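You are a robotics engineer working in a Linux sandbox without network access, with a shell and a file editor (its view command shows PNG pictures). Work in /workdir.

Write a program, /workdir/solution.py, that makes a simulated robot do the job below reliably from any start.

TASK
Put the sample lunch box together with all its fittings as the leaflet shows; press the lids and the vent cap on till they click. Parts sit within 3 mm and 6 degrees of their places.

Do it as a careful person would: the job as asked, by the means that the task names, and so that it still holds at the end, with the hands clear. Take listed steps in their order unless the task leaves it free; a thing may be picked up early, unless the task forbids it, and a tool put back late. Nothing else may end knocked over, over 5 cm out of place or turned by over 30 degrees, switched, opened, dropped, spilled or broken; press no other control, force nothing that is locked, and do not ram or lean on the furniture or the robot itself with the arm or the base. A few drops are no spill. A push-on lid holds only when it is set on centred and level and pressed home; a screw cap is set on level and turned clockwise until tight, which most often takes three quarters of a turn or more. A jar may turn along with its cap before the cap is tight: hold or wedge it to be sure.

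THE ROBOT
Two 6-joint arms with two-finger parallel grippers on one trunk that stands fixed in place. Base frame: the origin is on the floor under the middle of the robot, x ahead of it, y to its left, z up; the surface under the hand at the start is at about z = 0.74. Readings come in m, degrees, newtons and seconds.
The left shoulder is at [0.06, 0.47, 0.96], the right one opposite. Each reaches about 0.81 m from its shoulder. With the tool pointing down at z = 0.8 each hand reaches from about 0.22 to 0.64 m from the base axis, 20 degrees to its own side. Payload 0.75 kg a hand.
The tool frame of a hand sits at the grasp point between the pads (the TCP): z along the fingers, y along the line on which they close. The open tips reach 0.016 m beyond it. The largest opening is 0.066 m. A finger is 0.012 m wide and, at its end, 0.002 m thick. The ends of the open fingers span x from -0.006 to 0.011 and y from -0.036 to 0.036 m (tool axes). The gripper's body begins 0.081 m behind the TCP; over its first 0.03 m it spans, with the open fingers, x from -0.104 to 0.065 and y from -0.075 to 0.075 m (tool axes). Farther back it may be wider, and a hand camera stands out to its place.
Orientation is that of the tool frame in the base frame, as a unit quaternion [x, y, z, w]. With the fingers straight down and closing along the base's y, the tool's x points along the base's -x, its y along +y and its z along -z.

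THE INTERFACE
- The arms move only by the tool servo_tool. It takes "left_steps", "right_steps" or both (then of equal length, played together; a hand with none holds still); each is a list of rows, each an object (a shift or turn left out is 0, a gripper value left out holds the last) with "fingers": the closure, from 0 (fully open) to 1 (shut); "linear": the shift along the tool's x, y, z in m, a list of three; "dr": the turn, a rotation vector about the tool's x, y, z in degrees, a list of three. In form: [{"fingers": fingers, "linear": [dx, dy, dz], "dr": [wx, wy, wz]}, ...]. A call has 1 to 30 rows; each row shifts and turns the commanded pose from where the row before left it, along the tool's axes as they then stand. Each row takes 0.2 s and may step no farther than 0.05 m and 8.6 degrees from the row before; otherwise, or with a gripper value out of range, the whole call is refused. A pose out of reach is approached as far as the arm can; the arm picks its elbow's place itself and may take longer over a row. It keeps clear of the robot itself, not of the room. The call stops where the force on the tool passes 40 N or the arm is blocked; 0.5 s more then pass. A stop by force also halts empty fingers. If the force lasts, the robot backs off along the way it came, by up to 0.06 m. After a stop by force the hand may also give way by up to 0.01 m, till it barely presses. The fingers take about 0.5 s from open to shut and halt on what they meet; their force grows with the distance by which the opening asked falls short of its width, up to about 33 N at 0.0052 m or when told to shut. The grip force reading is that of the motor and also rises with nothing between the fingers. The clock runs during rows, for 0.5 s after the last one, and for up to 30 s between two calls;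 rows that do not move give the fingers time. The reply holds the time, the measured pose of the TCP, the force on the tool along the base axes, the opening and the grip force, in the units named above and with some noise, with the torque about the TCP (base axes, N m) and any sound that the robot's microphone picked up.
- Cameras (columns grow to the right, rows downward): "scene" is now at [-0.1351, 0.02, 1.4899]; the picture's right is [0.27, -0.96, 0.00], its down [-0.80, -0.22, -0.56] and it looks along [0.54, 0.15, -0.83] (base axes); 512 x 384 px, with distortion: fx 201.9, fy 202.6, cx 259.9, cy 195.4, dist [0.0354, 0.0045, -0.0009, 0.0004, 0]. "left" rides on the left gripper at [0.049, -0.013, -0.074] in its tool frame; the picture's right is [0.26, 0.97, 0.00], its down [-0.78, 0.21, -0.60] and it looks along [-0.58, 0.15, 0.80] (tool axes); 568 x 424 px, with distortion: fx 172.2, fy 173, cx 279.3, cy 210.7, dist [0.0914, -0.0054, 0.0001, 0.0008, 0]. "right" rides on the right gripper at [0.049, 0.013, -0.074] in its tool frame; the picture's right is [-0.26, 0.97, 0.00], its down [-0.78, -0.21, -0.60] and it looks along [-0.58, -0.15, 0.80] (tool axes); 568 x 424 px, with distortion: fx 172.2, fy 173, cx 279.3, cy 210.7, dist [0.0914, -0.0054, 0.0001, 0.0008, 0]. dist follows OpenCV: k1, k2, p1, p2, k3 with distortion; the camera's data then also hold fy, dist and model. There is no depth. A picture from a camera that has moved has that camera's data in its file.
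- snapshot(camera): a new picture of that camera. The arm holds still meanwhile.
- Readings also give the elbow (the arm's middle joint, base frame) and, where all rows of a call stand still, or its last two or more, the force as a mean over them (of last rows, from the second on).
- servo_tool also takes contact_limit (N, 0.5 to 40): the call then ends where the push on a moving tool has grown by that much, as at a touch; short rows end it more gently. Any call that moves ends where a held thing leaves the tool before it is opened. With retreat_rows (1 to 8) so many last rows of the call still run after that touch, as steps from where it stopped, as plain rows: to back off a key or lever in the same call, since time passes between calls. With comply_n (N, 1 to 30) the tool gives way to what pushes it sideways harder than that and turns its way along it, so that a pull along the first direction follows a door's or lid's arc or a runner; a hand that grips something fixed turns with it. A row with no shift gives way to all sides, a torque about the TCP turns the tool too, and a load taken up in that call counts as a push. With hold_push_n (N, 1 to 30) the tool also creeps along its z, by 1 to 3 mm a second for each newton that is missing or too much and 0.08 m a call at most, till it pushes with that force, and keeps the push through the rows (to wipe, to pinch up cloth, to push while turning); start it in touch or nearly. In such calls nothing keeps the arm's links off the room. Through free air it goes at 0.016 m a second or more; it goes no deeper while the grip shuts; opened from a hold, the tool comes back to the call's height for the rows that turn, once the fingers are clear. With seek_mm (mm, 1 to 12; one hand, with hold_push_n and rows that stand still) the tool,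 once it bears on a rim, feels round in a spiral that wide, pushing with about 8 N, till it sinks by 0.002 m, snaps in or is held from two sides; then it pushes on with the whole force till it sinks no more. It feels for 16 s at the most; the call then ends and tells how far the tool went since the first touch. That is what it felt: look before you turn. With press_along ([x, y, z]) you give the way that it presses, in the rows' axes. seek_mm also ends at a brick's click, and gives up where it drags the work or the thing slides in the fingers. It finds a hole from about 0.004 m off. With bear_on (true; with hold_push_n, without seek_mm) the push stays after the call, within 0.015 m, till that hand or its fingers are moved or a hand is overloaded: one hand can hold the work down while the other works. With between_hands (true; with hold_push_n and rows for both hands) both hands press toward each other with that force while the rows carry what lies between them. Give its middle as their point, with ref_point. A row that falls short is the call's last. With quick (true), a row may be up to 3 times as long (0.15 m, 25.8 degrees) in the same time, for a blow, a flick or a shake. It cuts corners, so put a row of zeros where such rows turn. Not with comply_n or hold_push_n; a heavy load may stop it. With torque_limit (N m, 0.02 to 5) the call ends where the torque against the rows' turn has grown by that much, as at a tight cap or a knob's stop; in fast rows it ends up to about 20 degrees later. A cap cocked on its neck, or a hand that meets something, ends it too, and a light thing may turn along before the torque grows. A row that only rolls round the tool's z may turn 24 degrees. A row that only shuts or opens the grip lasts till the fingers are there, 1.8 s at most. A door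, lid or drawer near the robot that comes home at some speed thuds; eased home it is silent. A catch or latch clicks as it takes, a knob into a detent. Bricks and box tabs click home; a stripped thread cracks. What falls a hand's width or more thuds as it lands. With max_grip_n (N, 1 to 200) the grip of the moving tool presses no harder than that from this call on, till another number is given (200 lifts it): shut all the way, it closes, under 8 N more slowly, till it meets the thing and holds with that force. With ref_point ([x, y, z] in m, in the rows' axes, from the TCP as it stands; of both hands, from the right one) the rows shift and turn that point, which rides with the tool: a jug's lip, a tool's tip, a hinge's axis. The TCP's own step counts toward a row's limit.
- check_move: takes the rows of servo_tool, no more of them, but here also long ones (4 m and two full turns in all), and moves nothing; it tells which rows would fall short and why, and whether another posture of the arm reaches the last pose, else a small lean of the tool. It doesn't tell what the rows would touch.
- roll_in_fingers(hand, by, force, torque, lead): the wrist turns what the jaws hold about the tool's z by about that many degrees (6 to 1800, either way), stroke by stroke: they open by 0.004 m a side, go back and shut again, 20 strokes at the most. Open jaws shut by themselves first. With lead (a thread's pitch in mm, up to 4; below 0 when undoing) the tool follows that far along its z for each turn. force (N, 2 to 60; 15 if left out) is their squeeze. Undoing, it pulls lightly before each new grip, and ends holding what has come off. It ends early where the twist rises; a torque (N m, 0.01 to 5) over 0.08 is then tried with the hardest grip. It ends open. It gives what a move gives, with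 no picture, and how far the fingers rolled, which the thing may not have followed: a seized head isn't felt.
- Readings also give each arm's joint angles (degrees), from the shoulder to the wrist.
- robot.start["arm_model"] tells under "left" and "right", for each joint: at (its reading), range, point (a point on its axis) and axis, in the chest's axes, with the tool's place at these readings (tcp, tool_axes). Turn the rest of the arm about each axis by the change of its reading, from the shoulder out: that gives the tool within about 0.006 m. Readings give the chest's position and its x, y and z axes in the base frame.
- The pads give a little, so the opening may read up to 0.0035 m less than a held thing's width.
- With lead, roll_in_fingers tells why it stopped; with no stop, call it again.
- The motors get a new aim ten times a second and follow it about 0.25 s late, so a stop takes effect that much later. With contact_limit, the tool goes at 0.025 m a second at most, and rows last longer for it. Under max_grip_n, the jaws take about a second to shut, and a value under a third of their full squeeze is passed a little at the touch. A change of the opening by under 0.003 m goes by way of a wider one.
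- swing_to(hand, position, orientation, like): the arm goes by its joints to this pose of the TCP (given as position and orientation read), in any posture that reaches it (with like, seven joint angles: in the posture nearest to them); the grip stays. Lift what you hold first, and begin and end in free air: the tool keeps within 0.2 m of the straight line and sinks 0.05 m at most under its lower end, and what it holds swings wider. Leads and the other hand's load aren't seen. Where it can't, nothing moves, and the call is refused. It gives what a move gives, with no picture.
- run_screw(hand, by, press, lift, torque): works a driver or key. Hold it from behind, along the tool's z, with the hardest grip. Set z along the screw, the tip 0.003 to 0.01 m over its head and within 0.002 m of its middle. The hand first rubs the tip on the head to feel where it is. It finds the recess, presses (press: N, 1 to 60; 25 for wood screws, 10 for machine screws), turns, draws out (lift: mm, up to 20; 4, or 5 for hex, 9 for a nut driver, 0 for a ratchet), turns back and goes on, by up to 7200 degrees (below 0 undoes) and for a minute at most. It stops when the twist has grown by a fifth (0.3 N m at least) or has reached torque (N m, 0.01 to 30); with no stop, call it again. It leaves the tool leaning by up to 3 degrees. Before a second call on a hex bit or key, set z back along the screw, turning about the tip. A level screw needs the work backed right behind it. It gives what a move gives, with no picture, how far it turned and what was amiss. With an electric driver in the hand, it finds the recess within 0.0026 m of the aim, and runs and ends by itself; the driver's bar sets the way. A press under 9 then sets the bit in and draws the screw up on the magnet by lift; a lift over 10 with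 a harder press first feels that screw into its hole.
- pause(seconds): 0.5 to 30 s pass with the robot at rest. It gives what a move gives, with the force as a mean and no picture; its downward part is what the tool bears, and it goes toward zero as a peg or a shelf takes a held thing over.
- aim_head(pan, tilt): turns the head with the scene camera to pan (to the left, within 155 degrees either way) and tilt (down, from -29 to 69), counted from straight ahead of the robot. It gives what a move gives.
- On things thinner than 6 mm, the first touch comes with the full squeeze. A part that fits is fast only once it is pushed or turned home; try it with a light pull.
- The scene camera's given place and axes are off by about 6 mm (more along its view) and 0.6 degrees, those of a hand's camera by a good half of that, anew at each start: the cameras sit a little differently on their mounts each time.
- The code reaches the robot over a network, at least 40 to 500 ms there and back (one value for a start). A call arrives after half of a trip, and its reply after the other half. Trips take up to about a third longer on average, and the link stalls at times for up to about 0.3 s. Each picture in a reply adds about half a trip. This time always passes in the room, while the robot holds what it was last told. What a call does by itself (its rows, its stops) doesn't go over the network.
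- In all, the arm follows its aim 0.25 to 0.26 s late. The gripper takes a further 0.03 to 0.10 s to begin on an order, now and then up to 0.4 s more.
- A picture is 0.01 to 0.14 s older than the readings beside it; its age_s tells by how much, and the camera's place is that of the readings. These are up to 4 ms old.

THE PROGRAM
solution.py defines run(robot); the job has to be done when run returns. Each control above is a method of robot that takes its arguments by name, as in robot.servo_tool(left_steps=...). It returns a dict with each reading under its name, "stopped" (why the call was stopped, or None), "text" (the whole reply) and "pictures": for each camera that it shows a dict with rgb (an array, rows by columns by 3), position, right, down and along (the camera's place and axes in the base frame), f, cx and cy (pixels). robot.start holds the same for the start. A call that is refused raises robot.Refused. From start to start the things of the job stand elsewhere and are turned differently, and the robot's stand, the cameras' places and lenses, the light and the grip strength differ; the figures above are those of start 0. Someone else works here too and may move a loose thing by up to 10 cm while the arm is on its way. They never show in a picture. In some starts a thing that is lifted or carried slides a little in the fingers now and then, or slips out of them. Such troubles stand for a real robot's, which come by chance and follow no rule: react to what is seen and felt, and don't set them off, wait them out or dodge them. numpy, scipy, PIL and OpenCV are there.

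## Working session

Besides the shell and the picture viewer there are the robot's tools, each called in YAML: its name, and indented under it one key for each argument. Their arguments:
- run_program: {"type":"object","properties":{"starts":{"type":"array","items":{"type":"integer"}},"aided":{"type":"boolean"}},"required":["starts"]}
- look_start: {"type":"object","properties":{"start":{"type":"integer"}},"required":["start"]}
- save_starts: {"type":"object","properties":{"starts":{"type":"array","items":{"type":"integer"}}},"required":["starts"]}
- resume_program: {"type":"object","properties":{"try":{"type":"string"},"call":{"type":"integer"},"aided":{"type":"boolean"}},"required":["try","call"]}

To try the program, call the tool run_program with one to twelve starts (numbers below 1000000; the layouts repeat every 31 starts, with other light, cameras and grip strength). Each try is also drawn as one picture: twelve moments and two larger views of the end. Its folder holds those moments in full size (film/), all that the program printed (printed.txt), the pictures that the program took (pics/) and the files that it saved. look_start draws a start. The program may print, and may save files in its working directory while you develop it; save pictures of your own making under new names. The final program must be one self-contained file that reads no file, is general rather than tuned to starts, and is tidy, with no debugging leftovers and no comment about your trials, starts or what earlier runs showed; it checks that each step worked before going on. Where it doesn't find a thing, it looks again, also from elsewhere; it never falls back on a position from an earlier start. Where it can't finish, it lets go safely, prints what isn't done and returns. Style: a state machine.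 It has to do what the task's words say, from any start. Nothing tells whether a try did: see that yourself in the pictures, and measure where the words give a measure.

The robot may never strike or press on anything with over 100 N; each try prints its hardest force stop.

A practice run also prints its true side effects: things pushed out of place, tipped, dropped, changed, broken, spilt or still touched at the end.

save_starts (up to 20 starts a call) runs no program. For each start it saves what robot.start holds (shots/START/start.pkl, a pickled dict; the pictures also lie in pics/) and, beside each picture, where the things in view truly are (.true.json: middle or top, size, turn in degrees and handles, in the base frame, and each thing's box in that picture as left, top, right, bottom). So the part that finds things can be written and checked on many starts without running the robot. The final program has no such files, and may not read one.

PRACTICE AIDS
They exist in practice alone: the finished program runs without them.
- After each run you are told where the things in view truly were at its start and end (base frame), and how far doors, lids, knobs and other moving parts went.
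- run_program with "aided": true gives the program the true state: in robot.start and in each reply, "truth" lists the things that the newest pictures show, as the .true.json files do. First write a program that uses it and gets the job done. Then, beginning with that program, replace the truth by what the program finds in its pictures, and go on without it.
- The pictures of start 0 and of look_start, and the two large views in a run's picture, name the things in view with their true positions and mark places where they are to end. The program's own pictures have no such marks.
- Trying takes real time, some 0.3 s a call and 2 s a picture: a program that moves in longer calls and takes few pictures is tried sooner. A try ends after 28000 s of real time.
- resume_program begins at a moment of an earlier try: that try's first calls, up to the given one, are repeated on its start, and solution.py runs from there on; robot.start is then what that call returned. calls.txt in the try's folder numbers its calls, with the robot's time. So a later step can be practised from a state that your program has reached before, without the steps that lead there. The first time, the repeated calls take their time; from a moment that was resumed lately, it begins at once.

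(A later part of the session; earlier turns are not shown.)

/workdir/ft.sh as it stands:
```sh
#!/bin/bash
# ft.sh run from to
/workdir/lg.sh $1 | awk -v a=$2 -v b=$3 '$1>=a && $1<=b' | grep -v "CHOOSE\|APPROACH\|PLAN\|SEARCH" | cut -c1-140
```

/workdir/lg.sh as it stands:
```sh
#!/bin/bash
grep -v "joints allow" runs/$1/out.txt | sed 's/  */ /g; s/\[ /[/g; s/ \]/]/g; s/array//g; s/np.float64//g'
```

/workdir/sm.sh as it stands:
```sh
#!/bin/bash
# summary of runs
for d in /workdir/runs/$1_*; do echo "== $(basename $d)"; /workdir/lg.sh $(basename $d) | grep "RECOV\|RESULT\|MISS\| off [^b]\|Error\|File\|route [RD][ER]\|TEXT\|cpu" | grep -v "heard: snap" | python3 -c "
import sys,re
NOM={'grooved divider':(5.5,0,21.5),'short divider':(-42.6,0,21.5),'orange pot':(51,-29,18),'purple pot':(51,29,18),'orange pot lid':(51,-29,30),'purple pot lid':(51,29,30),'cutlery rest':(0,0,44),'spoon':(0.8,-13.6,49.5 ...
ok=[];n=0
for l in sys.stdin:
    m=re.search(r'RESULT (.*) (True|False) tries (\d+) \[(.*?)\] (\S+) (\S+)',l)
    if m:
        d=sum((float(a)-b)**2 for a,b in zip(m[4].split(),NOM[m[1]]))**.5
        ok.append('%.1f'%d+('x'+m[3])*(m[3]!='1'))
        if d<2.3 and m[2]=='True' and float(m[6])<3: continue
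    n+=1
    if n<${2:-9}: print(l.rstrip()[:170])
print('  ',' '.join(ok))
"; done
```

run_program:
  starts: [17,18,19,20,21,22,24,25,27,28,29,30]
  aided: true

```text
start 17: the program ran to its end; ended at 1009 s after 522 calls; force stops 0; side effects: none; picture: runs/025_start17/film.png
truly, at the start (base frame, m): sample lunch box middle [0.413, 0.103, 0.771], turned -88.0 degrees; grooved divider middle [0.226, 0.086, 0.744], turned -96.0 degrees; short divider middle [0.374, 0.293, 0.762], turned -90.0 degrees; orange sauce pot middle [0.301, 0.048, 0.754], turned -4.0 degrees; purple sauce pot middle [0.304, -0.073, 0.754], turned -57.0 degrees; cutlery rest middle [0.53, 0.324, 0.744], turned -95.0 degrees; thick spoon middle [0.294, 0.158, 0.746], turned -107.0 degrees; thick fork middle [0.559, -0.123, 0.746], turned -5.0 degrees; orange pot lid middle [0.597, -0.062, 0.746], turned 40.0 degrees; purple pot lid middle [0.384, -0.082, 0.746], turned -160.0 degrees; lunch box lid middle [0.57, 0.116, 0.757], turned -89.0 degrees; vent cap middle [0.504, -0.036, 0.748], turned -24.0 degrees; divider holder middle [0.396, 0.292, 0.748], turned -90.0 degrees; two numeral middle [0.335, -0.217, 0.78], turned -90.0 degrees; yuan sign middle [0.415, -0.217, 0.78], turned -90.0 degrees; seven numeral middle [0.335, -0.273, 0.78], turned -90.0 degrees
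truly, at the end (base frame, m): sample lunch box middle [0.412, 0.097, 0.771], turned -88.0 degrees; grooved divider middle [0.413, 0.092, 0.761], turned 2.0 degrees; orange sauce pot middle [0.385, 0.046, 0.758], turned 30.0 degrees; cutlery rest middle [0.413, 0.097, 0.783], turned 92.0 degrees; thick spoon middle [0.399, 0.096, 0.789], turned -87.0 degrees; thick fork middle [0.426, 0.097, 0.789], turned -88.0 degrees; orange pot lid middle [0.385, 0.046, 0.77], turned 115.0 degrees; purple pot lid middle [0.443, 0.048, 0.77], turned -139.0 degrees; lunch box lid middle [0.412, 0.097, 0.813], turned -88.0 degrees; vent cap middle [0.412, 0.097, 0.83], turned 19.0 degrees; numeral rail middle [0.3, -0.46, 0.758], turned -90.0 degrees; price stand base middle [0.425, -0.46, 0.751], turned -90.0 degrees; seven numeral middle [0.335, -0.273, 0.78], turned -90.0 degrees; yellow pane middle [0.481, 0.655, 0.811], turned -90.0 degrees; nine numeral middle [0.415, -0.273, 0.78], turned -90.0 degrees; divider holder middle [0.394, 0.293, 0.748], turned -90.0 degrees
The lunch box is put together.

start 18: the program ran to its end; ended at 905 s after 506 calls; force stops 0; side effects: none; picture: runs/025_start18/film.png
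truly, at the start (base frame, m): sample lunch box middle [0.53, 0.16, 0.771], turned -90.0 degrees; grooved divider middle [0.563, 0.454, 0.744], turned 35.0 degrees; short divider middle [0.361, 0.365, 0.762], turned -85.0 degrees; orange sauce pot middle [0.54, -0.074, 0.754], turned 45.0 degrees; purple sauce pot middle [0.452, -0.085, 0.754], turned -133.0 degrees; cutlery rest middle [0.569, 0.357, 0.744], turned -180.0 degrees; thick spoon middle [0.356, 0.175, 0.746], turned -98.0 degrees; thick fork middle [0.43, 0.176, 0.746], turned -90.0 degrees; orange pot lid middle [0.492, 0.017, 0.746], turned 64.0 degrees; purple pot lid middle [0.618, -0.06, 0.746], turned -66.0 degrees; lunch box lid middle [0.682, 0.205, 0.757], turned -91.0 degrees; vent cap middle [0.417, 0.025, 0.748], turned -2.0 degrees; two numeral middle [0.435, -0.167, 0.78], turned -90.0 degrees; seven numeral middle [0.435, -0.223, 0.78], turned -90.0 degrees; yuan sign middle [0.515, -0.167, 0.78], turned -90.0 degrees; nine numeral middle [0.515, -0.223, 0.78], turned -90.0 degrees
truly, at the end (base frame, m): sample lunch box middle [0.534, 0.155, 0.771], turned -90.0 degrees; grooved divider middle [0.533, 0.15, 0.761], turned 0.0 degrees; orange sauce pot middle [0.505, 0.104, 0.758], turned -27.0 degrees; cutlery rest middle [0.534, 0.155, 0.783], turned 90.0 degrees; thick spoon middle [0.521, 0.155, 0.789], turned -90.0 degrees; thick fork middle [0.548, 0.154, 0.789], turned -90.0 degrees; orange pot lid middle [0.505, 0.104, 0.77], turned 123.0 degrees; purple pot lid middle [0.563, 0.104, 0.77], turned 121.0 degrees; lunch box lid middle [0.534, 0.155, 0.813], turned -90.0 degrees; vent cap middle [0.534, 0.155, 0.83], turned -32.0 degrees; numeral rail middle [0.4, -0.41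, 0.758], turned -90.0 degrees; divider holder middle [0.383, 0.367, 0.748], turned -85.0 degrees; price stand base middle [0.525, -0.41, 0.751], turned -90.0 degrees; seven numeral middle [0.435, -0.223, 0.78], turned -90.0 degrees; nine numeral middle [0.515, -0.223, 0.78], turned -90.0 degrees; two numeral middle [0.435, -0.167, 0.78], turned -90.0 degrees
The lunch box is put together.

start 19: the program ran to its end; ended at 751 s after 404 calls; force stops 0; side effects: none; picture: runs/025_start19/film.png
truly, at the start (base frame, m): sample lunch box middle [0.48, 0.16, 0.771], turned -90.0 degrees; grooved divider middle [0.393, 0.354, 0.762], turned 103.0 degrees; short divider middle [0.353, 0.345, 0.762], turned -77.0 degrees; orange sauce pot middle [0.456, 0.029, 0.754], turned 157.0 degrees; purple sauce pot middle [0.37, -0.042, 0.754], turned -15.0 degrees; cutlery rest middle [0.504, 0.38, 0.744], turned -109.0 degrees; thick spoon middle [0.334, 0.18, 0.746], turned -91.0 degrees; thick fork middle [0.387, 0.181, 0.746], turned -93.0 degrees; orange pot lid middle [0.62, -0.112, 0.746], turned -57.0 degrees; purple pot lid middle [0.544, -0.011, 0.746], turned -174.0 degrees; lunch box lid middle [0.62, 0.16, 0.757], turned -90.0 degrees; vent cap middle [0.32, 0.076, 0.748], turned -137.0 degrees; two numeral middle [0.385, -0.167, 0.78], turned -90.0 degrees; divider holder middle [0.374, 0.349, 0.748], turned -77.0 degrees; seven numeral middle [0.385, -0.223, 0.78], turned -90.0 degrees; yuan sign middle [0.465, -0.167, 0.78], turned -90.0 degrees
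truly, at the end (base frame, m): sample lunch box middle [0.482, 0.16, 0.771], turned -90.0 degrees; grooved divider middle [0.481, 0.155, 0.761], turned 0.0 degrees; cutlery rest middle [0.481, 0.16, 0.783], turned 90.0 degrees; thick spoon middle [0.468, 0.16, 0.789], turned -89.0 degrees; thick fork middle [0.495, 0.161, 0.789], turned -89.0 degrees; orange pot lid middle [0.453, 0.108, 0.77], turned -12.0 degrees; purple pot lid middle [0.511, 0.11, 0.77], turned -165.0 degrees; lunch box lid middle [0.482, 0.16, 0.813], turned -90.0 degrees; vent cap middle [0.482, 0.16, 0.83], turned 132.0 degrees; numeral rail middle [0.35, -0.41, 0.758], turned -90.0 degrees; divider holder middle [0.375, 0.35, 0.748], turned -77.0 degrees; price stand base middle [0.475, -0.41, 0.751], turned -90.0 degrees; seven numeral middle [0.385, -0.223, 0.78], turned -90.0 degrees; yellow pane middle [0.531, 0.705, 0.811], turned -90.0 degrees; nine numeral middle [0.465, -0.223, 0.78], turned -90.0 degrees; two numeral middle [0.385, -0.167, 0.78], turned -90.0 degrees
The lunch box is put together.

start 20: the program ran to its end; ended at 946 s after 507 calls; force stops 0; side effects: none; picture: runs/025_start20/film.png
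truly, at the start (base frame, m): sample lunch box middle [0.468, 0.041, 0.771], turned -87.0 degrees; grooved divider middle [0.449, 0.29, 0.744], turned 116.0 degrees; short divider middle [0.314, 0.263, 0.762], turned -87.0 degrees; orange sauce pot middle [0.671, -0.188, 0.754], turned 66.0 degrees; purple sauce pot middle [0.421, -0.19, 0.754], turned 48.0 degrees; cutlery rest middle [0.596, 0.284, 0.744], turned -37.0 degrees; thick spoon middle [0.301, 0.019, 0.746], turned -114.0 degrees; thick fork middle [0.373, 0.06, 0.746], turned -90.0 degrees; orange pot lid middle [0.456, -0.11, 0.746], turned 57.0 degrees; purple pot lid middle [0.31, -0.199, 0.746], turned 23.0 degrees; lunch box lid middle [0.631, 0.082, 0.757], turned -95.0 degrees; vent cap middle [0.621, -0.129, 0.748], turned -31.0 degrees; two numeral middle [0.385, -0.267, 0.78], turned -90.0 degrees; seven numeral middle [0.385, -0.323, 0.78], turned -90.0 degrees; yuan sign middle [0.465, -0.267, 0.78], turned -90.0 degrees; nine numeral middle [0.465, -0.323, 0.78], turned -90.0 degrees
truly, at the end (base frame, m): sample lunch box middle [0.472, 0.048, 0.771], turned -84.0 degrees; grooved divider middle [0.473, 0.042, 0.761], turned 6.0 degrees; orange sauce pot middle [0.449, -0.006, 0.758], turned 156.0 degrees; cutlery rest middle [0.472, 0.048, 0.783], turned -84.0 degrees; thick spoon middle [0.459, 0.046, 0.789], turned -84.0 degrees; thick fork middle [0.488, 0.051, 0.789], turned -84.0 degrees; orange pot lid middle [0.449, -0.006, 0.77], turned 52.0 degrees; purple pot lid middle [0.506, 0.0, 0.77], turned 159.0 degrees; lunch box lid middle [0.472, 0.048, 0.813], turned -84.0 degrees; vent cap middle [0.472, 0.048, 0.83], turned 36.0 degrees; numeral rail middle [0.35, -0.51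, 0.758], turned -90.0 degrees; seven numeral middle [0.385, -0.323, 0.78], turned -90.0 degrees; price stand base middle [0.475, -0.51, 0.751], turned -90.0 degrees; nine numeral middle [0.465, -0.323, 0.78], turned -90.0 degrees; yellow pane middle [0.532, 0.605, 0.811], turned -90.0 degrees; two numeral middle [0.385, -0.267, 0.78], turned -90.0 degrees
The lunch box is put together.

start 21: the program ran to its end; ended at 1057 s after 505 calls; force stops 0; side effects: none; picture: runs/025_start21/film.png
truly, at the start (base frame, m): sample lunch box middle [0.43, 0.06, 0.771], turned -90.0 degrees; grooved divider middle [0.236, 0.211, 0.744], turned -86.0 degrees; short divider middle [0.316, 0.256, 0.762], turned -83.0 degrees; orange sauce pot middle [0.503, -0.082, 0.754], turned -103.0 degrees; purple sauce pot middle [0.328, -0.075, 0.754], turned 163.0 degrees; cutlery rest middle [0.547, 0.274, 0.744], turned -152.0 degrees; thick spoon middle [0.252, 0.048, 0.746], turned -85.0 degrees; thick fork middle [0.321, 0.087, 0.746], turned -88.0 degrees; orange pot lid middle [0.469, -0.183, 0.746], turned -172.0 degrees; purple pot lid middle [0.612, -0.092, 0.746], turned 103.0 degrees; lunch box lid middle [0.587, 0.083, 0.757], turned -89.0 degrees; vent cap middle [0.596, -0.161, 0.748], turned 126.0 degrees; two numeral middle [0.335, -0.267, 0.78], turned -90.0 degrees; yuan sign middle [0.415, -0.267, 0.78], turned -90.0 degrees; seven numeral middle [0.335, -0.323, 0.78], turned -90.0 degrees; nine numeral middle [0.415, -0.323, 0.78], turned -90.0 degrees
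truly, at the end (base frame, m): sample lunch box middle [0.432, 0.064, 0.771], turned -88.0 degrees; grooved divider middle [0.431, 0.058, 0.761], turned 2.0 degrees; orange sauce pot middle [0.404, 0.012, 0.758], turned -143.0 degrees; cutlery rest middle [0.432, 0.064, 0.783], turned -88.0 degrees; thick spoon middle [0.419, 0.063, 0.789], turned -89.0 degrees; thick fork middle [0.445, 0.065, 0.789], turned -89.0 degrees; orange pot lid middle [0.404, 0.012, 0.77], turned 178.0 degrees; purple pot lid middle [0.462, 0.014, 0.77], turned 73.0 degrees; lunch box lid middle [0.432, 0.064, 0.813], turned -88.0 degrees; vent cap middle [0.432, 0.064, 0.83], turned 177.0 degrees; numeral rail middle [0.3, -0.51, 0.758], turned -90.0 degrees; seven numeral middle [0.335, -0.323, 0.78], turned -90.0 degrees; price stand base middle [0.425, -0.51, 0.751], turned -90.0 degrees; yellow pane middle [0.481, 0.605, 0.811], turned -90.0 degrees; nine numeral middle [0.415, -0.323, 0.78], turned -90.0 degrees; yellow pane middle [0.523, 0.605, 0.811], turned -90.0 degrees
The lunch box is put together.

start 22: the program ran to its end; ended at 673 s after 393 calls; force stops 0; side effects: none; picture: runs/025_start22/film.png
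truly, at the start (base frame, m): sample lunch box middle [0.47, 0.051, 0.771], turned -92.0 degrees; grooved divider middle [0.297, 0.266, 0.757], turned 103.0 degrees; short divider middle [0.338, 0.25, 0.762], turned -90.0 degrees; orange sauce pot middle [0.473, -0.105, 0.754], turned -13.0 degrees; purple sauce pot middle [0.368, -0.182, 0.754], turned 67.0 degrees; cutlery rest middle [0.524, 0.332, 0.744], turned -31.0 degrees; thick spoon middle [0.301, 0.025, 0.746], turned -96.0 degrees; thick fork middle [0.376, 0.07, 0.746], turned -90.0 degrees; orange pot lid middle [0.605, -0.139, 0.746], turned -94.0 degrees; purple pot lid middle [0.302, -0.158, 0.746], turned -5.0 degrees; lunch box lid middle [0.62, 0.06, 0.757], turned -90.0 degrees; vent cap middle [0.308, -0.098, 0.748], turned -65.0 degrees; two numeral middle [0.385, -0.267, 0.78], turned -90.0 degrees; yuan sign middle [0.465, -0.267, 0.78], turned -90.0 degrees; seven numeral middle [0.385, -0.323, 0.78], turned -90.0 degrees; nine numeral middle [0.465, -0.323, 0.78], turned -90.0 degrees
truly, at the end (base frame, m): sample lunch box middle [0.473, 0.045, 0.771], turned -91.0 degrees; grooved divider middle [0.473, 0.04, 0.761], turned -1.0 degrees; orange sauce pot middle [0.442, -0.005, 0.758], turned -15.0 degrees; cutlery rest middle [0.473, 0.045, 0.783], turned 89.0 degrees; thick spoon middle [0.46, 0.047, 0.789], turned -91.0 degrees; thick fork middle [0.486, 0.046, 0.789], turned -91.0 degrees; orange pot lid middle [0.442, -0.005, 0.77], turned -127.0 degrees; purple pot lid middle [0.501, -0.006, 0.77], turned 4.0 degrees; lunch box lid middle [0.473, 0.045, 0.813], turned -91.0 degrees; vent cap middle [0.473, 0.045, 0.83], turned -75.0 degrees; numeral rail middle [0.35,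 -0.51, 0.758], turned -90.0 degrees; seven numeral middle [0.385, -0.323, 0.78], turned -90.0 degrees; nine numeral middle [0.465, -0.323, 0.78], turned -90.0 degrees; price stand base middle [0.475, -0.51, 0.751], turned -90.0 degrees; yellow pane middle [0.532, 0.605, 0.811], turned -90.0 degrees; two numeral middle [0.385, -0.267, 0.78], turned -90.0 degrees
The lunch box is put together.

start 24: the program ran to its end; ended at 965 s after 516 calls; force stops 0; side effects: none; picture: runs/025_start24/film.png
truly, at the start (base frame, m): sample lunch box middle [0.51, 0.083, 0.771], turned -96.0 degrees; grooved divider middle [0.329, 0.264, 0.744], turned 91.0 degrees; short divider middle [0.393, 0.271, 0.762], turned -90.0 degrees; orange sauce pot middle [0.599, -0.145, 0.754], turned -119.0 degrees; purple sauce pot middle [0.508, -0.088, 0.754], turned -42.0 degrees; cutlery rest middle [0.637, 0.322, 0.744], turned 69.0 degrees; thick spoon middle [0.4, 0.109, 0.746], turned -89.0 degrees; thick fork middle [0.381, -0.176, 0.746], turned -93.0 degrees; orange pot lid middle [0.444, -0.173, 0.746], turned -105.0 degrees; purple pot lid middle [0.685, -0.155, 0.746], turned -147.0 degrees; lunch box lid middle [0.67, 0.06, 0.757], turned -90.0 degrees; vent cap middle [0.454, -0.058, 0.748], turned -8.0 degrees; divider holder middle [0.415, 0.271, 0.748], turned -90.0 degrees; two numeral middle [0.435, -0.267, 0.78], turned -90.0 degrees; seven numeral middle [0.435, -0.323, 0.78], turned -90.0 degrees; yuan sign middle [0.515, -0.267, 0.78], turned -90.0 degrees
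truly, at the end (base frame, m): sample lunch box middle [0.506, 0.082, 0.771], turned -95.0 degrees; grooved divider middle [0.505, 0.077, 0.761], turned -5.0 degrees; orange sauce pot middle [0.473, 0.034, 0.758], turned -46.0 degrees; cutlery rest middle [0.506, 0.082, 0.783], turned -95.0 degrees; thick spoon middle [0.491, 0.084, 0.789], turned -95.0 degrees; thick fork middle [0.521, 0.08, 0.789], turned -95.0 degrees; orange pot lid middle [0.473, 0.034, 0.77], turned 37.0 degrees; purple pot lid middle [0.531, 0.028, 0.77], turned -12.0 degrees; lunch box lid middle [0.506, 0.082, 0.813], turned -95.0 degrees; vent cap middle [0.506, 0.082, 0.83], turned -71.0 degrees; numeral rail middle [0.4, -0.51, 0.758], turned -90.0 degrees; seven numeral middle [0.435, -0.323, 0.78], turned -90.0 degrees; two numeral middle [0.435, -0.267, 0.78], turned -90.0 degrees; nine numeral middle [0.515, -0.323, 0.78], turned -90.0 degrees; price stand base middle [0.525, -0.51, 0.751], turned -90.0 degrees; lantern roof middle [0.455, 0.66, 0.775], turned -90.0 degrees
The lunch box is put together.

start 25: the program ran to its end; ended at 557 s after 315 calls; force stops 0; side effects: lunch tray is still touched; picture: runs/025_start25/film.png
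truly, at the start (base frame, m): sample lunch box middle [0.48, 0.01, 0.771], turned -90.0 degrees; grooved divider middle [0.366, 0.198, 0.762], turned 78.0 degrees; short divider middle [0.325, 0.207, 0.762], turned -102.0 degrees; orange sauce pot middle [0.315, -0.117, 0.754], turned -17.0 degrees; purple sauce pot middle [0.355, -0.223, 0.754], turned -31.0 degrees; cutlery rest middle [0.55, 0.268, 0.744], turned 43.0 degrees; thick spoon middle [0.313, 0.015, 0.746], turned -103.0 degrees; thick fork middle [0.377, 0.005, 0.746], turned -96.0 degrees; orange pot lid middle [0.504, -0.152, 0.746], turned -31.0 degrees; purple pot lid middle [0.601, -0.163, 0.746], turned 49.0 degrees; lunch box lid middle [0.62, 0.01, 0.757], turned -90.0 degrees; vent cap middle [0.413, -0.209, 0.748], turned -137.0 degrees; divider holder middle [0.347, 0.202, 0.748], turned -102.0 degrees; two numeral middle [0.385, -0.317, 0.78], turned -90.0 degrees; seven numeral middle [0.385, -0.373, 0.78], turned -90.0 degrees; yuan sign middle [0.465, -0.317, 0.78], turned -90.0 degrees
truly, at the end (base frame, m): sample lunch box middle [0.478, 0.057, 0.771], turned -89.0 degrees; grooved divider middle [0.478, 0.052, 0.761], turned 1.0 degrees; short divider middle [0.477, 0.1, 0.761], turned -89.0 degrees; cutlery rest middle [0.475, 0.056, 0.83], turned -89.0 degrees; thick spoon middle [0.313, 0.015, 0.746], turned -103.0 degrees; thick fork middle [0.377, 0.005, 0.746], turned -96.0 degrees; orange pot lid middle [0.45, 0.006, 0.77], turned -9.0 degrees; purple pot lid middle [0.508, 0.007, 0.77], turned 41.0 degrees; lunch box lid middle [0.62, 0.01, 0.757], turned -90.0 degrees; vent cap middle [0.413, -0.209, 0.748], turned -137.0 degrees; divider holder middle [0.347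, 0.202, 0.748], turned -102.0 degrees; seven numeral middle [0.385, -0.373, 0.78], turned -90.0 degrees; numeral rail middle [0.35, -0.56, 0.758], turned -90.0 degrees; two numeral middle [0.385, -0.317, 0.78], turned -90.0 degrees; nine numeral middle [0.465, -0.373, 0.78], turned -90.0 degrees; lunch box leaflet middle [0.806, 0.03, 0.873], turned -89.0 degrees
The left arm is not parked: there is no room to lay the cutlery rest down.
Not fitted: cutlery rest, spoon, fork, box lid, vent cap, as there is no room to lay the cutlery rest down.

start 27: the program ran to its end; ended at 785 s after 479 calls; force stops 0; side effects: none; picture: runs/025_start27/film.png
truly, at the start (base frame, m): sample lunch box middle [0.464, 0.05, 0.771], turned -90.0 degrees; grooved divider middle [0.482, 0.283, 0.744], turned -85.0 degrees; short divider middle [0.331, 0.267, 0.762], turned -96.0 degrees; orange sauce pot middle [0.28, -0.152, 0.754], turned -89.0 degrees; purple sauce pot middle [0.343, -0.08, 0.754], turned 166.0 degrees; cutlery rest middle [0.614, 0.299, 0.744], turned 128.0 degrees; thick spoon middle [0.309, 0.101, 0.746], turned -89.0 degrees; thick fork middle [0.366, 0.07, 0.746], turned -93.0 degrees; orange pot lid middle [0.429, -0.136, 0.746], turned -4.0 degrees; purple pot lid middle [0.531, -0.154, 0.746], turned 164.0 degrees; lunch box lid middle [0.621, 0.078, 0.757], turned -95.0 degrees; vent cap middle [0.521, -0.094, 0.748], turned 49.0 degrees; two numeral middle [0.385, -0.267, 0.78], turned -90.0 degrees; divider holder middle [0.353, 0.264, 0.748], turned -96.0 degrees; yuan sign middle [0.465, -0.267, 0.78], turned -90.0 degrees; seven numeral middle [0.385, -0.323, 0.78], turned -90.0 degrees
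truly, at the end (base frame, m): sample lunch box middle [0.462, 0.045, 0.771], turned -89.0 degrees; grooved divider middle [0.462, 0.039, 0.761], turned 1.0 degrees; cutlery rest middle [0.462, 0.044, 0.783], turned 91.0 degrees; thick spoon middle [0.447, 0.043, 0.789], turned -89.0 degrees; thick fork middle [0.475, 0.044, 0.789], turned -89.0 degrees; orange pot lid middle [0.434, -0.007, 0.77], turned 47.0 degrees; purple pot lid middle [0.492, -0.005, 0.77], turned 164.0 degrees; lunch box lid middle [0.462, 0.045, 0.813], turned 91.0 degrees; vent cap middle [0.462, 0.045, 0.83], turned 21.0 degrees; numeral rail middle [0.35, -0.51, 0.758], turned -90.0 degrees; seven numeral middle [0.385, -0.323, 0.78], turned -90.0 degrees; price stand base middle [0.475, -0.51, 0.751], turned -90.0 degrees; nine numeral middle [0.465, -0.323, 0.78], turned -90.0 degrees; yellow pane middle [0.531, 0.605, 0.811], turned -90.0 degrees; two numeral middle [0.385, -0.267, 0.78], turned -90.0 degrees; lantern roof middle [0.405, 0.66, 0.775], turned -90.0 degrees
The lunch box is put together.

start 28: the program ran to its end; ended at 739 s after 425 calls; force stops 0; side effects: none; picture: runs/025_start28/film.png
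truly, at the start (base frame, m): sample lunch box middle [0.48, 0.01, 0.771], turned -90.0 degrees; grooved divider middle [0.426, 0.286, 0.744], turned -37.0 degrees; short divider middle [0.321, 0.186, 0.762], turned -89.0 degrees; orange sauce pot middle [0.37, -0.186, 0.754], turned 0.0 degrees; purple sauce pot middle [0.492, -0.198, 0.754], turned 157.0 degrees; cutlery rest middle [0.608, 0.214, 0.744], turned 31.0 degrees; thick spoon middle [0.309, -0.014, 0.746], turned -89.0 degrees; thick fork middle [0.377, 0.025, 0.746], turned -80.0 degrees; orange pot lid middle [0.295, -0.155, 0.746], turned 130.0 degrees; purple pot lid middle [0.583, -0.177, 0.746], turned -29.0 degrees; lunch box lid middle [0.62, 0.01, 0.757], turned -90.0 degrees; vent cap middle [0.469, -0.138, 0.748], turned 172.0 degrees; two numeral middle [0.385, -0.317, 0.78], turned -90.0 degrees; yuan sign middle [0.465, -0.317, 0.78], turned -90.0 degrees; seven numeral middle [0.385, -0.373, 0.78], turned -90.0 degrees; nine numeral middle [0.465, -0.373, 0.78], turned -90.0 degrees
truly, at the end (base frame, m): sample lunch box middle [0.479, 0.004, 0.771], turned -89.0 degrees; grooved divider middle [0.48, -0.001, 0.761], turned 1.0 degrees; cutlery rest middle [0.479, 0.004, 0.783], turned -89.0 degrees; thick spoon middle [0.467, 0.003, 0.789], turned -89.0 degrees; thick fork middle [0.494, 0.004, 0.789], turned -89.0 degrees; orange pot lid middle [0.451, -0.046, 0.77], turned 1.0 degrees; purple pot lid middle [0.509, -0.047, 0.77], turned -90.0 degrees; lunch box lid middle [0.479, 0.004, 0.813], turned -89.0 degrees; vent cap middle [0.479, 0.004, 0.83], turned 141.0 degrees; seven numeral middle [0.385, -0.373, 0.78], turned -90.0 degrees; numeral rail middle [0.35, -0.56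, 0.758], turned -90.0 degrees; nine numeral middle [0.465, -0.373, 0.78], turned -90.0 degrees; two numeral middle [0.385, -0.317, 0.78], turned -90.0 degrees; yellow pane middle [0.532, 0.555, 0.811], turned -90.0 degrees; lantern roof middle [0.405, 0.61, 0.775], turned -90.0 degrees; yuan sign middle [0.465, -0.317, 0.78], turned -90.0 degrees
The lunch box is put together.

start 29: the program ran to its end; ended at 697 s after 423 calls; force stops 0; side effects: none; picture: runs/025_start29/film.png
truly, at the start (base frame, m): sample lunch box middle [0.48, 0.06, 0.771], turned -90.0 degrees; grooved divider middle [0.275, 0.26, 0.744], turned 95.0 degrees; short divider middle [0.346, 0.258, 0.762], turned -91.0 degrees; orange sauce pot middle [0.32, -0.146, 0.754], turned -167.0 degrees; purple sauce pot middle [0.572, -0.152, 0.754], turned 6.0 degrees; cutlery rest middle [0.55, 0.277, 0.744], turned -140.0 degrees; thick spoon middle [0.311, 0.017, 0.746], turned -104.0 degrees; thick fork middle [0.377, 0.072, 0.746], turned -89.0 degrees; orange pot lid middle [0.532, -0.082, 0.746], turned -72.0 degrees; purple pot lid middle [0.392, -0.105, 0.746], turned -124.0 degrees; lunch box lid middle [0.62, 0.06, 0.757], turned -90.0 degrees; vent cap middle [0.629, -0.099, 0.748], turned 175.0 degrees; two numeral middle [0.385, -0.267, 0.78], turned -90.0 degrees; yuan sign middle [0.465, -0.267, 0.78], turned -90.0 degrees; seven numeral middle [0.385, -0.323, 0.78], turned -90.0 degrees; divider holder middle [0.368, 0.257, 0.748], turned -91.0 degrees
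truly, at the end (base frame, m): sample lunch box middle [0.476, 0.056, 0.771], turned -90.0 degrees; grooved divider middle [0.476, 0.051, 0.761], turned 0.0 degrees; cutlery rest middle [0.475, 0.056, 0.783], turned 90.0 degrees; thick spoon middle [0.461, 0.055, 0.789], turned -89.0 degrees; thick fork middle [0.489, 0.055, 0.789], turned -90.0 degrees; orange pot lid middle [0.447, 0.005, 0.77], turned -110.0 degrees; purple pot lid middle [0.505, 0.005, 0.77], turned -106.0 degrees; lunch box lid middle [0.476, 0.056, 0.813], turned -90.0 degrees; vent cap middle [0.476, 0.056, 0.83], turned -155.0 degrees; numeral rail middle [0.35, -0.51, 0.758], turned -90.0 degrees; seven numeral middle [0.385, -0.323, 0.78], turned -90.0 degrees; price stand base middle [0.475, -0.51, 0.751], turned -90.0 degrees; nine numeral middle [0.465, -0.323, 0.78], turned -90.0 degrees; yellow pane middle [0.531, 0.605, 0.811], turned -90.0 degrees; two numeral middle [0.385, -0.267, 0.78], turned -90.0 degrees; lantern roof middle [0.405, 0.66, 0.775], turned -90.0 degrees
The lunch box is put together.

start 30: the program ran to its end; ended at 678 s after 397 calls; force stops 0; side effects: none; picture: runs/025_start30/film.png
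truly, at the start (base frame, m): sample lunch box middle [0.43, 0.06, 0.771], turned -90.0 degrees; grooved divider middle [0.323, 0.227, 0.762], turned 86.0 degrees; short divider middle [0.281, 0.23, 0.762], turned -94.0 degrees; orange sauce pot middle [0.432, -0.1, 0.754], turned -78.0 degrees; purple sauce pot middle [0.288, -0.153, 0.754], turned 21.0 degrees; cutlery rest middle [0.489, 0.273, 0.744], turned 160.0 degrees; thick spoon middle [0.262, 0.032, 0.746], turned -86.0 degrees; thick fork middle [0.324, 0.004, 0.746], turned -77.0 degrees; orange pot lid middle [0.532, -0.172, 0.746], turned 151.0 degrees; purple pot lid middle [0.455, -0.172, 0.746], turned -178.0 degrees; lunch box lid middle [0.588, -0.02, 0.757], turned -94.0 degrees; vent cap middle [0.375, -0.182, 0.748], turned -85.0 degrees; two numeral middle [0.335, -0.267, 0.78], turned -90.0 degrees; yuan sign middle [0.415, -0.267, 0.78], turned -90.0 degrees; seven numeral middle [0.335, -0.323, 0.78], turned -90.0 degrees; nine numeral middle [0.415, -0.323, 0.78], turned -90.0 degrees
truly, at the end (base frame, m): sample lunch box middle [0.428, 0.06, 0.771], turned -89.0 degrees; grooved divider middle [0.428, 0.054, 0.761], turned 1.0 degrees; orange sauce pot middle [0.4, 0.009, 0.758], turned -86.0 degrees; purple sauce pot middle [0.459, 0.009, 0.758], turned 82.0 degrees; cutlery rest middle [0.428, 0.059, 0.783], turned -89.0 degrees; thick spoon middle [0.414, 0.058, 0.789], turned -90.0 degrees; thick fork middle [0.44, 0.061, 0.789], turned -90.0 degrees; orange pot lid middle [0.4, 0.009, 0.77], turned 122.0 degrees; purple pot lid middle [0.459, 0.009, 0.77], turned -149.0 degrees; lunch box lid middle [0.428, 0.06, 0.813], turned -90.0 degrees; vent cap middle [0.428,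 0.06, 0.83], turned 43.0 degrees; numeral rail middle [0.3, -0.51, 0.758], turned -90.0 degrees; seven numeral middle [0.335, -0.323, 0.78], turned -90.0 degrees; yellow pane middle [0.481, 0.605, 0.811], turned -90.0 degrees; price stand base middle [0.425, -0.51, 0.751], turned -90.0 degrees; nine numeral middle [0.415, -0.323, 0.78], turned -90.0 degrees
The lunch box is put together.
```

```bash
cd /workdir; ./sm.sh 025 8 | grep -v " cpu \|route RELAY" | cut -c1-130; ./ft.sh 025_start25 470 560 | head -40
```

```text
== 025_start17
171 route DRAG right 143.24 open 0 at [46.4 6. 16.2] tilt 24.00 [268.8 36.8]
279 TEXT stopped in row 8 (right hand): the held thing left the tool; the commanded pose is now the measured one
279 RECOVER !! the right arm was halted
315 RECOVER !! the grooved divider is out of reach
373 RECOVER !! the grooved divider is out of reach
   1.1 0.7 0.5 1.2 1.0x3 0.8 1.7 1.0 0.7 0.4 1.0
== 025_start18
110 RECOVER !! the box is not where it was
   0.7 0.6 1.4x2 1.0 0.0 0.0 1.4 1.1 0.7 0.4 1.0x2
== 025_start19
   0.7 1.3 1.0 1.0 1.0x4 0.0 1.0 1.0 1.1 0.4 1.0
== 025_start20
767 RESULT fork True tries 1 [-1.6 16.2 49.] 0.00 0 [43. 56.]
797 TEXT stopped in row 8 (left hand): the held thing left the tool; the commanded pose is now the measured one
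797 RECOVER !! the left arm was halted
   0.7 0.9x3 0.2 0.6x2 1.1x8 0.8x6 1.0 0.7 3.6 0.4 1.0
== 025_start21
194 RECOVER !! the grooved divider is not where it was
251 route DRAG left 118.72 open 0 at [45. 6.5 17.2] tilt 0.00 [286.4 216.5]
744 RECOVER !! the left arm can't go straight there
   1.2 0.8 1.0 0.5 1.0 0.5 1.4 2.0 1.7 0.4 1.0x6
== 025_start22
   0.7 0.8 0.8 1.0 0.5x4 0.5 1.4x2 1.9 2.0 0.4 1.0
== 025_start24
769 RESULT spoon True tries 1 [-1.7 -15.2 49.] -1.00 0 [43. 56.]
804 route DRAG left 64.90 open 0 at [86.7 2. 12.4] tilt 36.00 [664.9 173.8]
   0.9 0.8 1.1 0.6 0.7 0.6 1.7 3.0 1.8 0.4 1.0x3
== 025_start25
83 RECOVER !! the box is not where it was
555 RECOVER !! the left arm can't go straight there
557 RECOVER !! there is no room to lay the cutlery rest down
557 RECOVER !! there is no room to lay the cutlery rest down
557 RECOVER !! there is no room to lay the cutlery rest down
557 RECOVER !! there is no room to lay the cutlery rest down
557 RECOVER !! there is no room to lay the cutlery rest down
   0.7 0.6 1.0 0.0 0.5 0.5
== 025_start27
520 RESULT spoon True tries 1 [1. -16. 49.] 0.00 0 [43. 56.]
635 RECOVER !! the box lid doesn't go into its place
   0.7 1.0 1.0 1.0 1.0 1.4 1.4 2.5 0.8 0.4 1.0
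== 025_start28
537 RECOVER !! the fork is not where it was
605 route DRAG left 62.78 open 0 at [87.2 1.4 12.5] tilt 36.00 [625.7 114.]
   1.2 0.6 1.7 1.0 1.0 0.5 1.7 0.8 1.7 0.4 1.0
== 025_start29
540 RESULT spoon False tries 1 [2.8 -13.1 49.] 0.00 0 [43. 56.]
540 RECOVER !! the spoon doesn't sit well
   0.7 1.5 1.0 1.0 1.0 1.0 1.0 2.1 1.2 0.9 0.4 1.0
== 025_start30
570 RESULT fork True tries 1 [-1.8 11. 49.] 0.00 0 [43. 56.]
   0.7 0.6 0.0 1.0 0.0 0.5x4 1.4 1.5 3.7 0.4 1.0
474 fit#66 purple pot lid 0.98 54 d [-2.5 0.1 0.5 0. -0. 0.1] err [-0. 3.6 0.5] tilt 0
474 PICK
475 line dz -52 miss [0.7 0.2 1.8] w 65.9
475 fit#67 purple pot lid 0.96 66 d [0.5 0.2 0.8 0. -0. 0.] err [0.5 3.8 0.7] tilt 0
477 grip 51.00 -> 51.00 0.10
479 line dz -19 miss [-0.5 -0.3 0.] w 51.0
480 grip 0.00 -> 39.60 32.80
482 line dz 70 miss [-1.3 -1.8 -2.3] w 39.6
482 fit#68 purple pot lid tight 0.94 49 d [0.4 0. -0.3 -0. -0.3 0.] err [-0.1 3.8 0.4] tilt 1
482 fit#68 purple pot lid loose 0.97 48 d [0.4 0. -0.8 -0. -3. 0.] err [-0.1 3.8 -0.] tilt 1
482 BRING
486 fit#69 purple pot lid tight 0.83 41 d [0.3 -0.1 0.1 -0.1 -0.2 -0.] err [-1.8 2.9 1.2] tilt 1
486 fit#69 purple pot lid loose 0.84 42 d [0.3 -0.1 -0.2 -0.4 -2.3 0.] err [-1.8 2.9 0.9] tilt 1
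486 fit#69 box 0.88 208 d [-0.5 -0. 0.5 -0.1 -0. -0.1] err [-2.9 1.7 1.1] tilt 0
489 line dz -53 miss [1.1 0.4 1.7] w 39.6
489 LOWER
490 line dz -3 miss [-1.3 -1.4 -3.2] w 39.6
490 fit#70 purple pot lid tight 0.76 47 d [0.3 -0.1 0.1 -0.1 -0.3 0.] err [-2.3 2.5 0.3] tilt 2
490 fit#70 purple pot lid loose 0.81 45 d [0.4 -0.1 -0.6 -0.7 -4.3 0.1] err [-2.1 2.4 -0.4] tilt 2
490 fit#70 box 0.77 252 d [0.6 0.1 0. -0.1 -0. 0.1] err [-2.3 1.8 0.6] tilt 0
492 line dz -5 miss [0.1 -0.9 -0.7] w 39.6
494 line dz -11 miss [1. 0.2 3.] w 39.6
494 PRESS
496 TEXT heard: snap
496 push 15 [-0.4 0.1 -0.8] 1
496 RELEASE
498 grip 46.00 -> 45.60 0.00
500 line dz 70 miss [-1.1 0.7 -1.7] w 45.6
500 CHECK
501 grip 66.00 -> 65.70 0.00
501 fit#71 box 0.85 221 d [-0.4 -0.1 0.4 -0. 0. -0.1] err [-2.7 1.7 1.] tilt 0
501 fit#71 purple pot lid 0.84 54 d [0.5 0.8 0.4 -0. 0. 0.] err [-2.2 2.9 0.7] tilt 0
501 RESULT purple pot lid True tries 1 [51.5 29.1 30.] 130.00 0 [24. 36.]
501 route DIRECT left 0.61 open 66 at [0. 0. 6.7] tilt 9.75
517 fit#72 cutlery rest 0.97 360 d [0.9 -1.5 0.5 -0.2 0.2 0.1] err [-3.4 1.7 1.5] tilt 0
517 PICK
519 line dz -52 miss [0.5 0.6 1.] w 65.7
519 fit#73 cutlery rest 0.95 342 d [0.1 0.1 0.3 -0.2 0.1 0.] err [-3.3 1.8 1.3] tilt 0
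520 grip 66.00 -> 65.70 0.00
522 line dz -19 miss [-0.2 0.1 -0.1] w 65.7
```

```bash
cd /workdir && ./ft.sh 025_start25 523 556 | head -40; for a in "20 755 767" "24 757 769" "27 508 520" "30 558 570"; do set -- $a; echo; ./ft.sh 025_start$1 $2 $3 | grep -v "LOWER\|RELEASE\|CHECK\|grip 66"; done
```

```text
524 grip 0.00 -> 55.20 32.80
526 line dz 70 miss [-1.2 -0.7 -1.3] w 55.2
526 fit#74 cutlery rest tight 0.89 302 d [0.8 0.7 -0. 0.1 -0.6 0.1] err [-3.4 0.6 0.1] tilt 0
526 fit#74 cutlery rest loose 0.94 303 d [1.8 1.7 0.2 -0.1 -0.2 0.1] err [-2.4 1.6 0.3] tilt 0
526 BRING
536 fit#75 cutlery rest tight 0.83 300 d [-0. 0.8 0.4 0.2 0.2 0.] err [-1.4 4.7 0.9] tilt 0
536 fit#75 cutlery rest loose 0.87 307 d [-0.1 2. 0.3 -0.2 0.4 0.1] err [-1.5 6. 0.7] tilt 0
536 fit#75 box 0.79 172 d [0.2 -1.2 0.4 0.1 0. 0.3] err [-2.5 0.5 1.] tilt 0
539 line dz -35 miss [1.3 0.5 -0.5] w 55.2
539 LOWER
540 line dz -1 miss [-0.7 -0.1 1.1] w 55.2
540 fit#76 cutlery rest tight 0.90 297 d [-0. -1.2 0.1 -0.6 0.4 0.2] err [-1.5 2.9 0.2] tilt 1
540 fit#76 cutlery rest loose 0.95 296 d [0. -2.7 0.4 -0.1 0.2 0.1] err [-1.5 1.4 0.5] tilt 1
540 fit#76 box 0.78 174 d [0.5 0.4 0.4 0.1 0.2 -0.1] err [-2. 0.9 1.] tilt 0
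542 line dz -9 miss [0.8 0.3 -0.3] w 55.2
544 line dz -9 miss [0.4 -1. 2.2] w 55.2
546 line dz -20 miss [2.2 -2.4 11.5] w 55.2
546 LOWER
547 line dz 23 miss [0.4 -0.9 1.3] w 55.2
547 fit#77 cutlery rest tight 0.89 286 d [-0. -1.7 0.3 -7.5 0.3 0.1] err [-1.7 3.1 0.2] tilt 8
547 fit#77 cutlery rest loose 0.94 283 d [0. -2.9 0.8 -7.4 0.1 0.1] err [-1.7 1.9 0.6] tilt 8
547 fit#77 box 0.79 173 d [0.1 0.1 0.4 0.1 0.2 0.] err [-1.9 2. 1.] tilt 0
550 line dz -9 miss [0.5 0.8 -0.3] w 55.2
552 line dz -9 miss [-0.2 -1.2 0.5] w 55.2
554 line dz -18 miss [2. -3. 11.7] w 55.2
554 LOWER
555 line dz 23 miss [-1.1 -0.6 -1.1] w 55.2
555 fit#78 cutlery rest tight 0.20 306 d [0.1 0.3 0.3 1.3 0.3 -0.3] err [-1.1 4.2 -0.3] tilt 7
555 fit#78 cutlery rest loose 0.91 275 d [0. -2.9 0.9 -14.1 -0. 0.] err [-1.2 1. 0.2] tilt 7
555 fit#78 box 0.83 168 d [-0.1 -0.1 0.4 0. 0.1 0.1] err [-2. 1.9 1.] tilt 0
555 RECOVER !! the left arm can't go straight there

755 line dz 3 miss [0.4 -0.7 2.] w 11.7
755 fit#97 fork tight 0.65 82 d [-0.2 0.4 0.5 0.2 0. -0.1] err [-2.7 -0.5 0.8] tilt 0
755 fit#97 fork loose 0.66 81 d [-0.2 0.8 0.3 0.5 0. -0.1] err [-2.7 -0. 0.5] tilt 0
755 fit#97 box 0.78 151 d [0.2 0.9 0.1 -0. -0.1 0.] err [-2.4 1.8 0.8] tilt 0
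758 line dz -10 miss [0.3 -1.4 -1.1] w 11.7
759 line dz -7 miss [0.8 0.1 1.6] w 11.7
761 line dz 0 miss [0.3 0. 0.2] w 11.7
763 grip 17.00 -> 16.80 0.10
766 line dz 70 miss [0.4 -1.8 -3.2] w 16.8
767 fit#98 box 0.91 253 d [-0.2 -1.1 0.1 -0. 0. -0.1] err [-2.6 0.7 0.9] tilt 0
767 fit#98 fork 0.80 99 d [2. 0.2 0.4 0.1 0.2 0.2] err [-3. -1.4 1.4] tilt 0
767 RESULT fork True tries 1 [-1.6 16.2 49.] 0.00 0 [43. 56.]
767 route DIRECT left 14.12 open 51 at [0. 0. 19.4] tilt 35.16

758 line dz -1 miss [0.9 -0.1 0.] w 11.7
758 fit#92 spoon tight 0.75 71 d [0.2 -0.3 0.5 -0.6 -0. 0.4] err [-6.7 -1.1 -0.1] tilt 1
758 fit#92 spoon loose 0.74 71 d [0.2 -0.5 0.5 -0.8 0. 0.3] err [-6.7 -1.3 -0.2] tilt 1
758 fit#92 box 0.63 275 d [0.3 -0.2 -0.1 -0. -0. -0.] err [-6.4 0.2 0.3] tilt 0
760 line dz -9 miss [1.7 0.3 1.5] w 11.7
762 line dz -10 miss [0.8 -0.5 1.8] w 11.7
763 line dz 0 miss [-0.9 0.6 0.5] w 11.7
766 grip 17.00 -> 16.80 0.00
768 line dz 70 miss [0.2 0.3 0.3] w 16.8
769 fit#93 box 0.81 298 d [-1.6 0.8 0.1 0.1 -0. 0.5] err [-6.1 1. 0.4] tilt 0
769 fit#93 spoon 0.57 133 d [-1.4 0.9 0.2 -0.1 0.1 -0.6] err [-5.8 -0.3 0.6] tilt 0
769 RESULT spoon True tries 1 [-1.7 -15.2 49.] -1.00 0 [43. 56.]
769 route DIRECT left 34.19 open 22 at [-35. 0. 11.1] tilt 39.93

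509 line dz -53 miss [0.8 0.2 1.3] w 11.7
510 line dz -2 miss [-0.3 0.6 -1.1] w 11.7
510 fit#72 spoon tight 0.75 85 d [-0.1 0.2 0.1 -0.1 0. -0.] err [3.6 0.3 -0.2] tilt 0
510 fit#72 spoon loose 0.76 85 d [-0.1 0.2 -0. -0.2 0. -0.] err [3.6 0.4 -0.3] tilt 0
510 fit#72 box 0.79 230 d [0.4 -0.3 -0. -0.2 -0.1 -0.] err [2.9 0.6 0.8] tilt 0
512 line dz -7 miss [1. -0.4 0.8] w 11.7
514 line dz -9 miss [0.1 -0.3 1.] w 11.7
515 line dz -0 miss [-0.3 -0.1 0.1] w 11.7
517 grip 17.00 -> 16.80 0.10
519 line dz 70 miss [-0.2 -0.6 -0.5] w 16.8
520 fit#73 box 0.89 329 d [-0.4 0.3 -0.3 0.1 -0. -0.] err [2.5 0.9 0.6] tilt 0
520 fit#73 spoon 0.71 129 d [-0.9 -1.4 0.1 0. 0.1 -0.1] err [3.9 0.1 0.8] tilt 0
520 RESULT spoon True tries 1 [1. -16. 49.] 0.00 0 [43. 56.]
520 route DIRECT left 44.63 open 19 at [-50. 0. 9.5] tilt 11.18

559 line dz -55 miss [1. 1. -0.1] w 11.9
560 line dz -1 miss [1.2 -0.5 -0.2] w 11.9
560 fit#77 fork tight 0.73 101 d [0. 0.2 -0.2 -0.2 -0.1 0.2] err [3.1 -4.4 0.9] tilt 0
560 fit#77 fork loose 0.74 103 d [0. 1.6 -0.3 -0.7 -0. 0.1] err [3.2 -3.1 0.9] tilt 0
560 fit#77 box 0.80 170 d [0.2 1. -0.2 -0. 0. 0.2] err [2.8 -1.8 0.5] tilt 0
562 line dz -8 miss [-1.1 2.4 -1.6] w 11.9
564 line dz -7 miss [0.2 0.3 2.] w 11.9
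565 line dz -0 miss [-1.2 0.5 0.] w 11.9
567 grip 17.00 -> 16.80 0.10
569 line dz 70 miss [0.7 -0.1 0.8] w 16.8
570 fit#78 box 0.85 292 d [-0.6 -0.3 -0. 0.1 -0. -0.2] err [2.2 -2.1 0.5] tilt 0
570 fit#78 fork 0.61 143 d [-1.5 0.9 0.2 0. 0.1 -0.2] err [3.2 -3.4 0.8] tilt 0
570 RESULT fork True tries 1 [-1.8 11. 49.] 0.00 0 [43. 56.]
570 route DIRECT right 10.12 open 51 at [0. 0. 19.4] tilt 34.98
```

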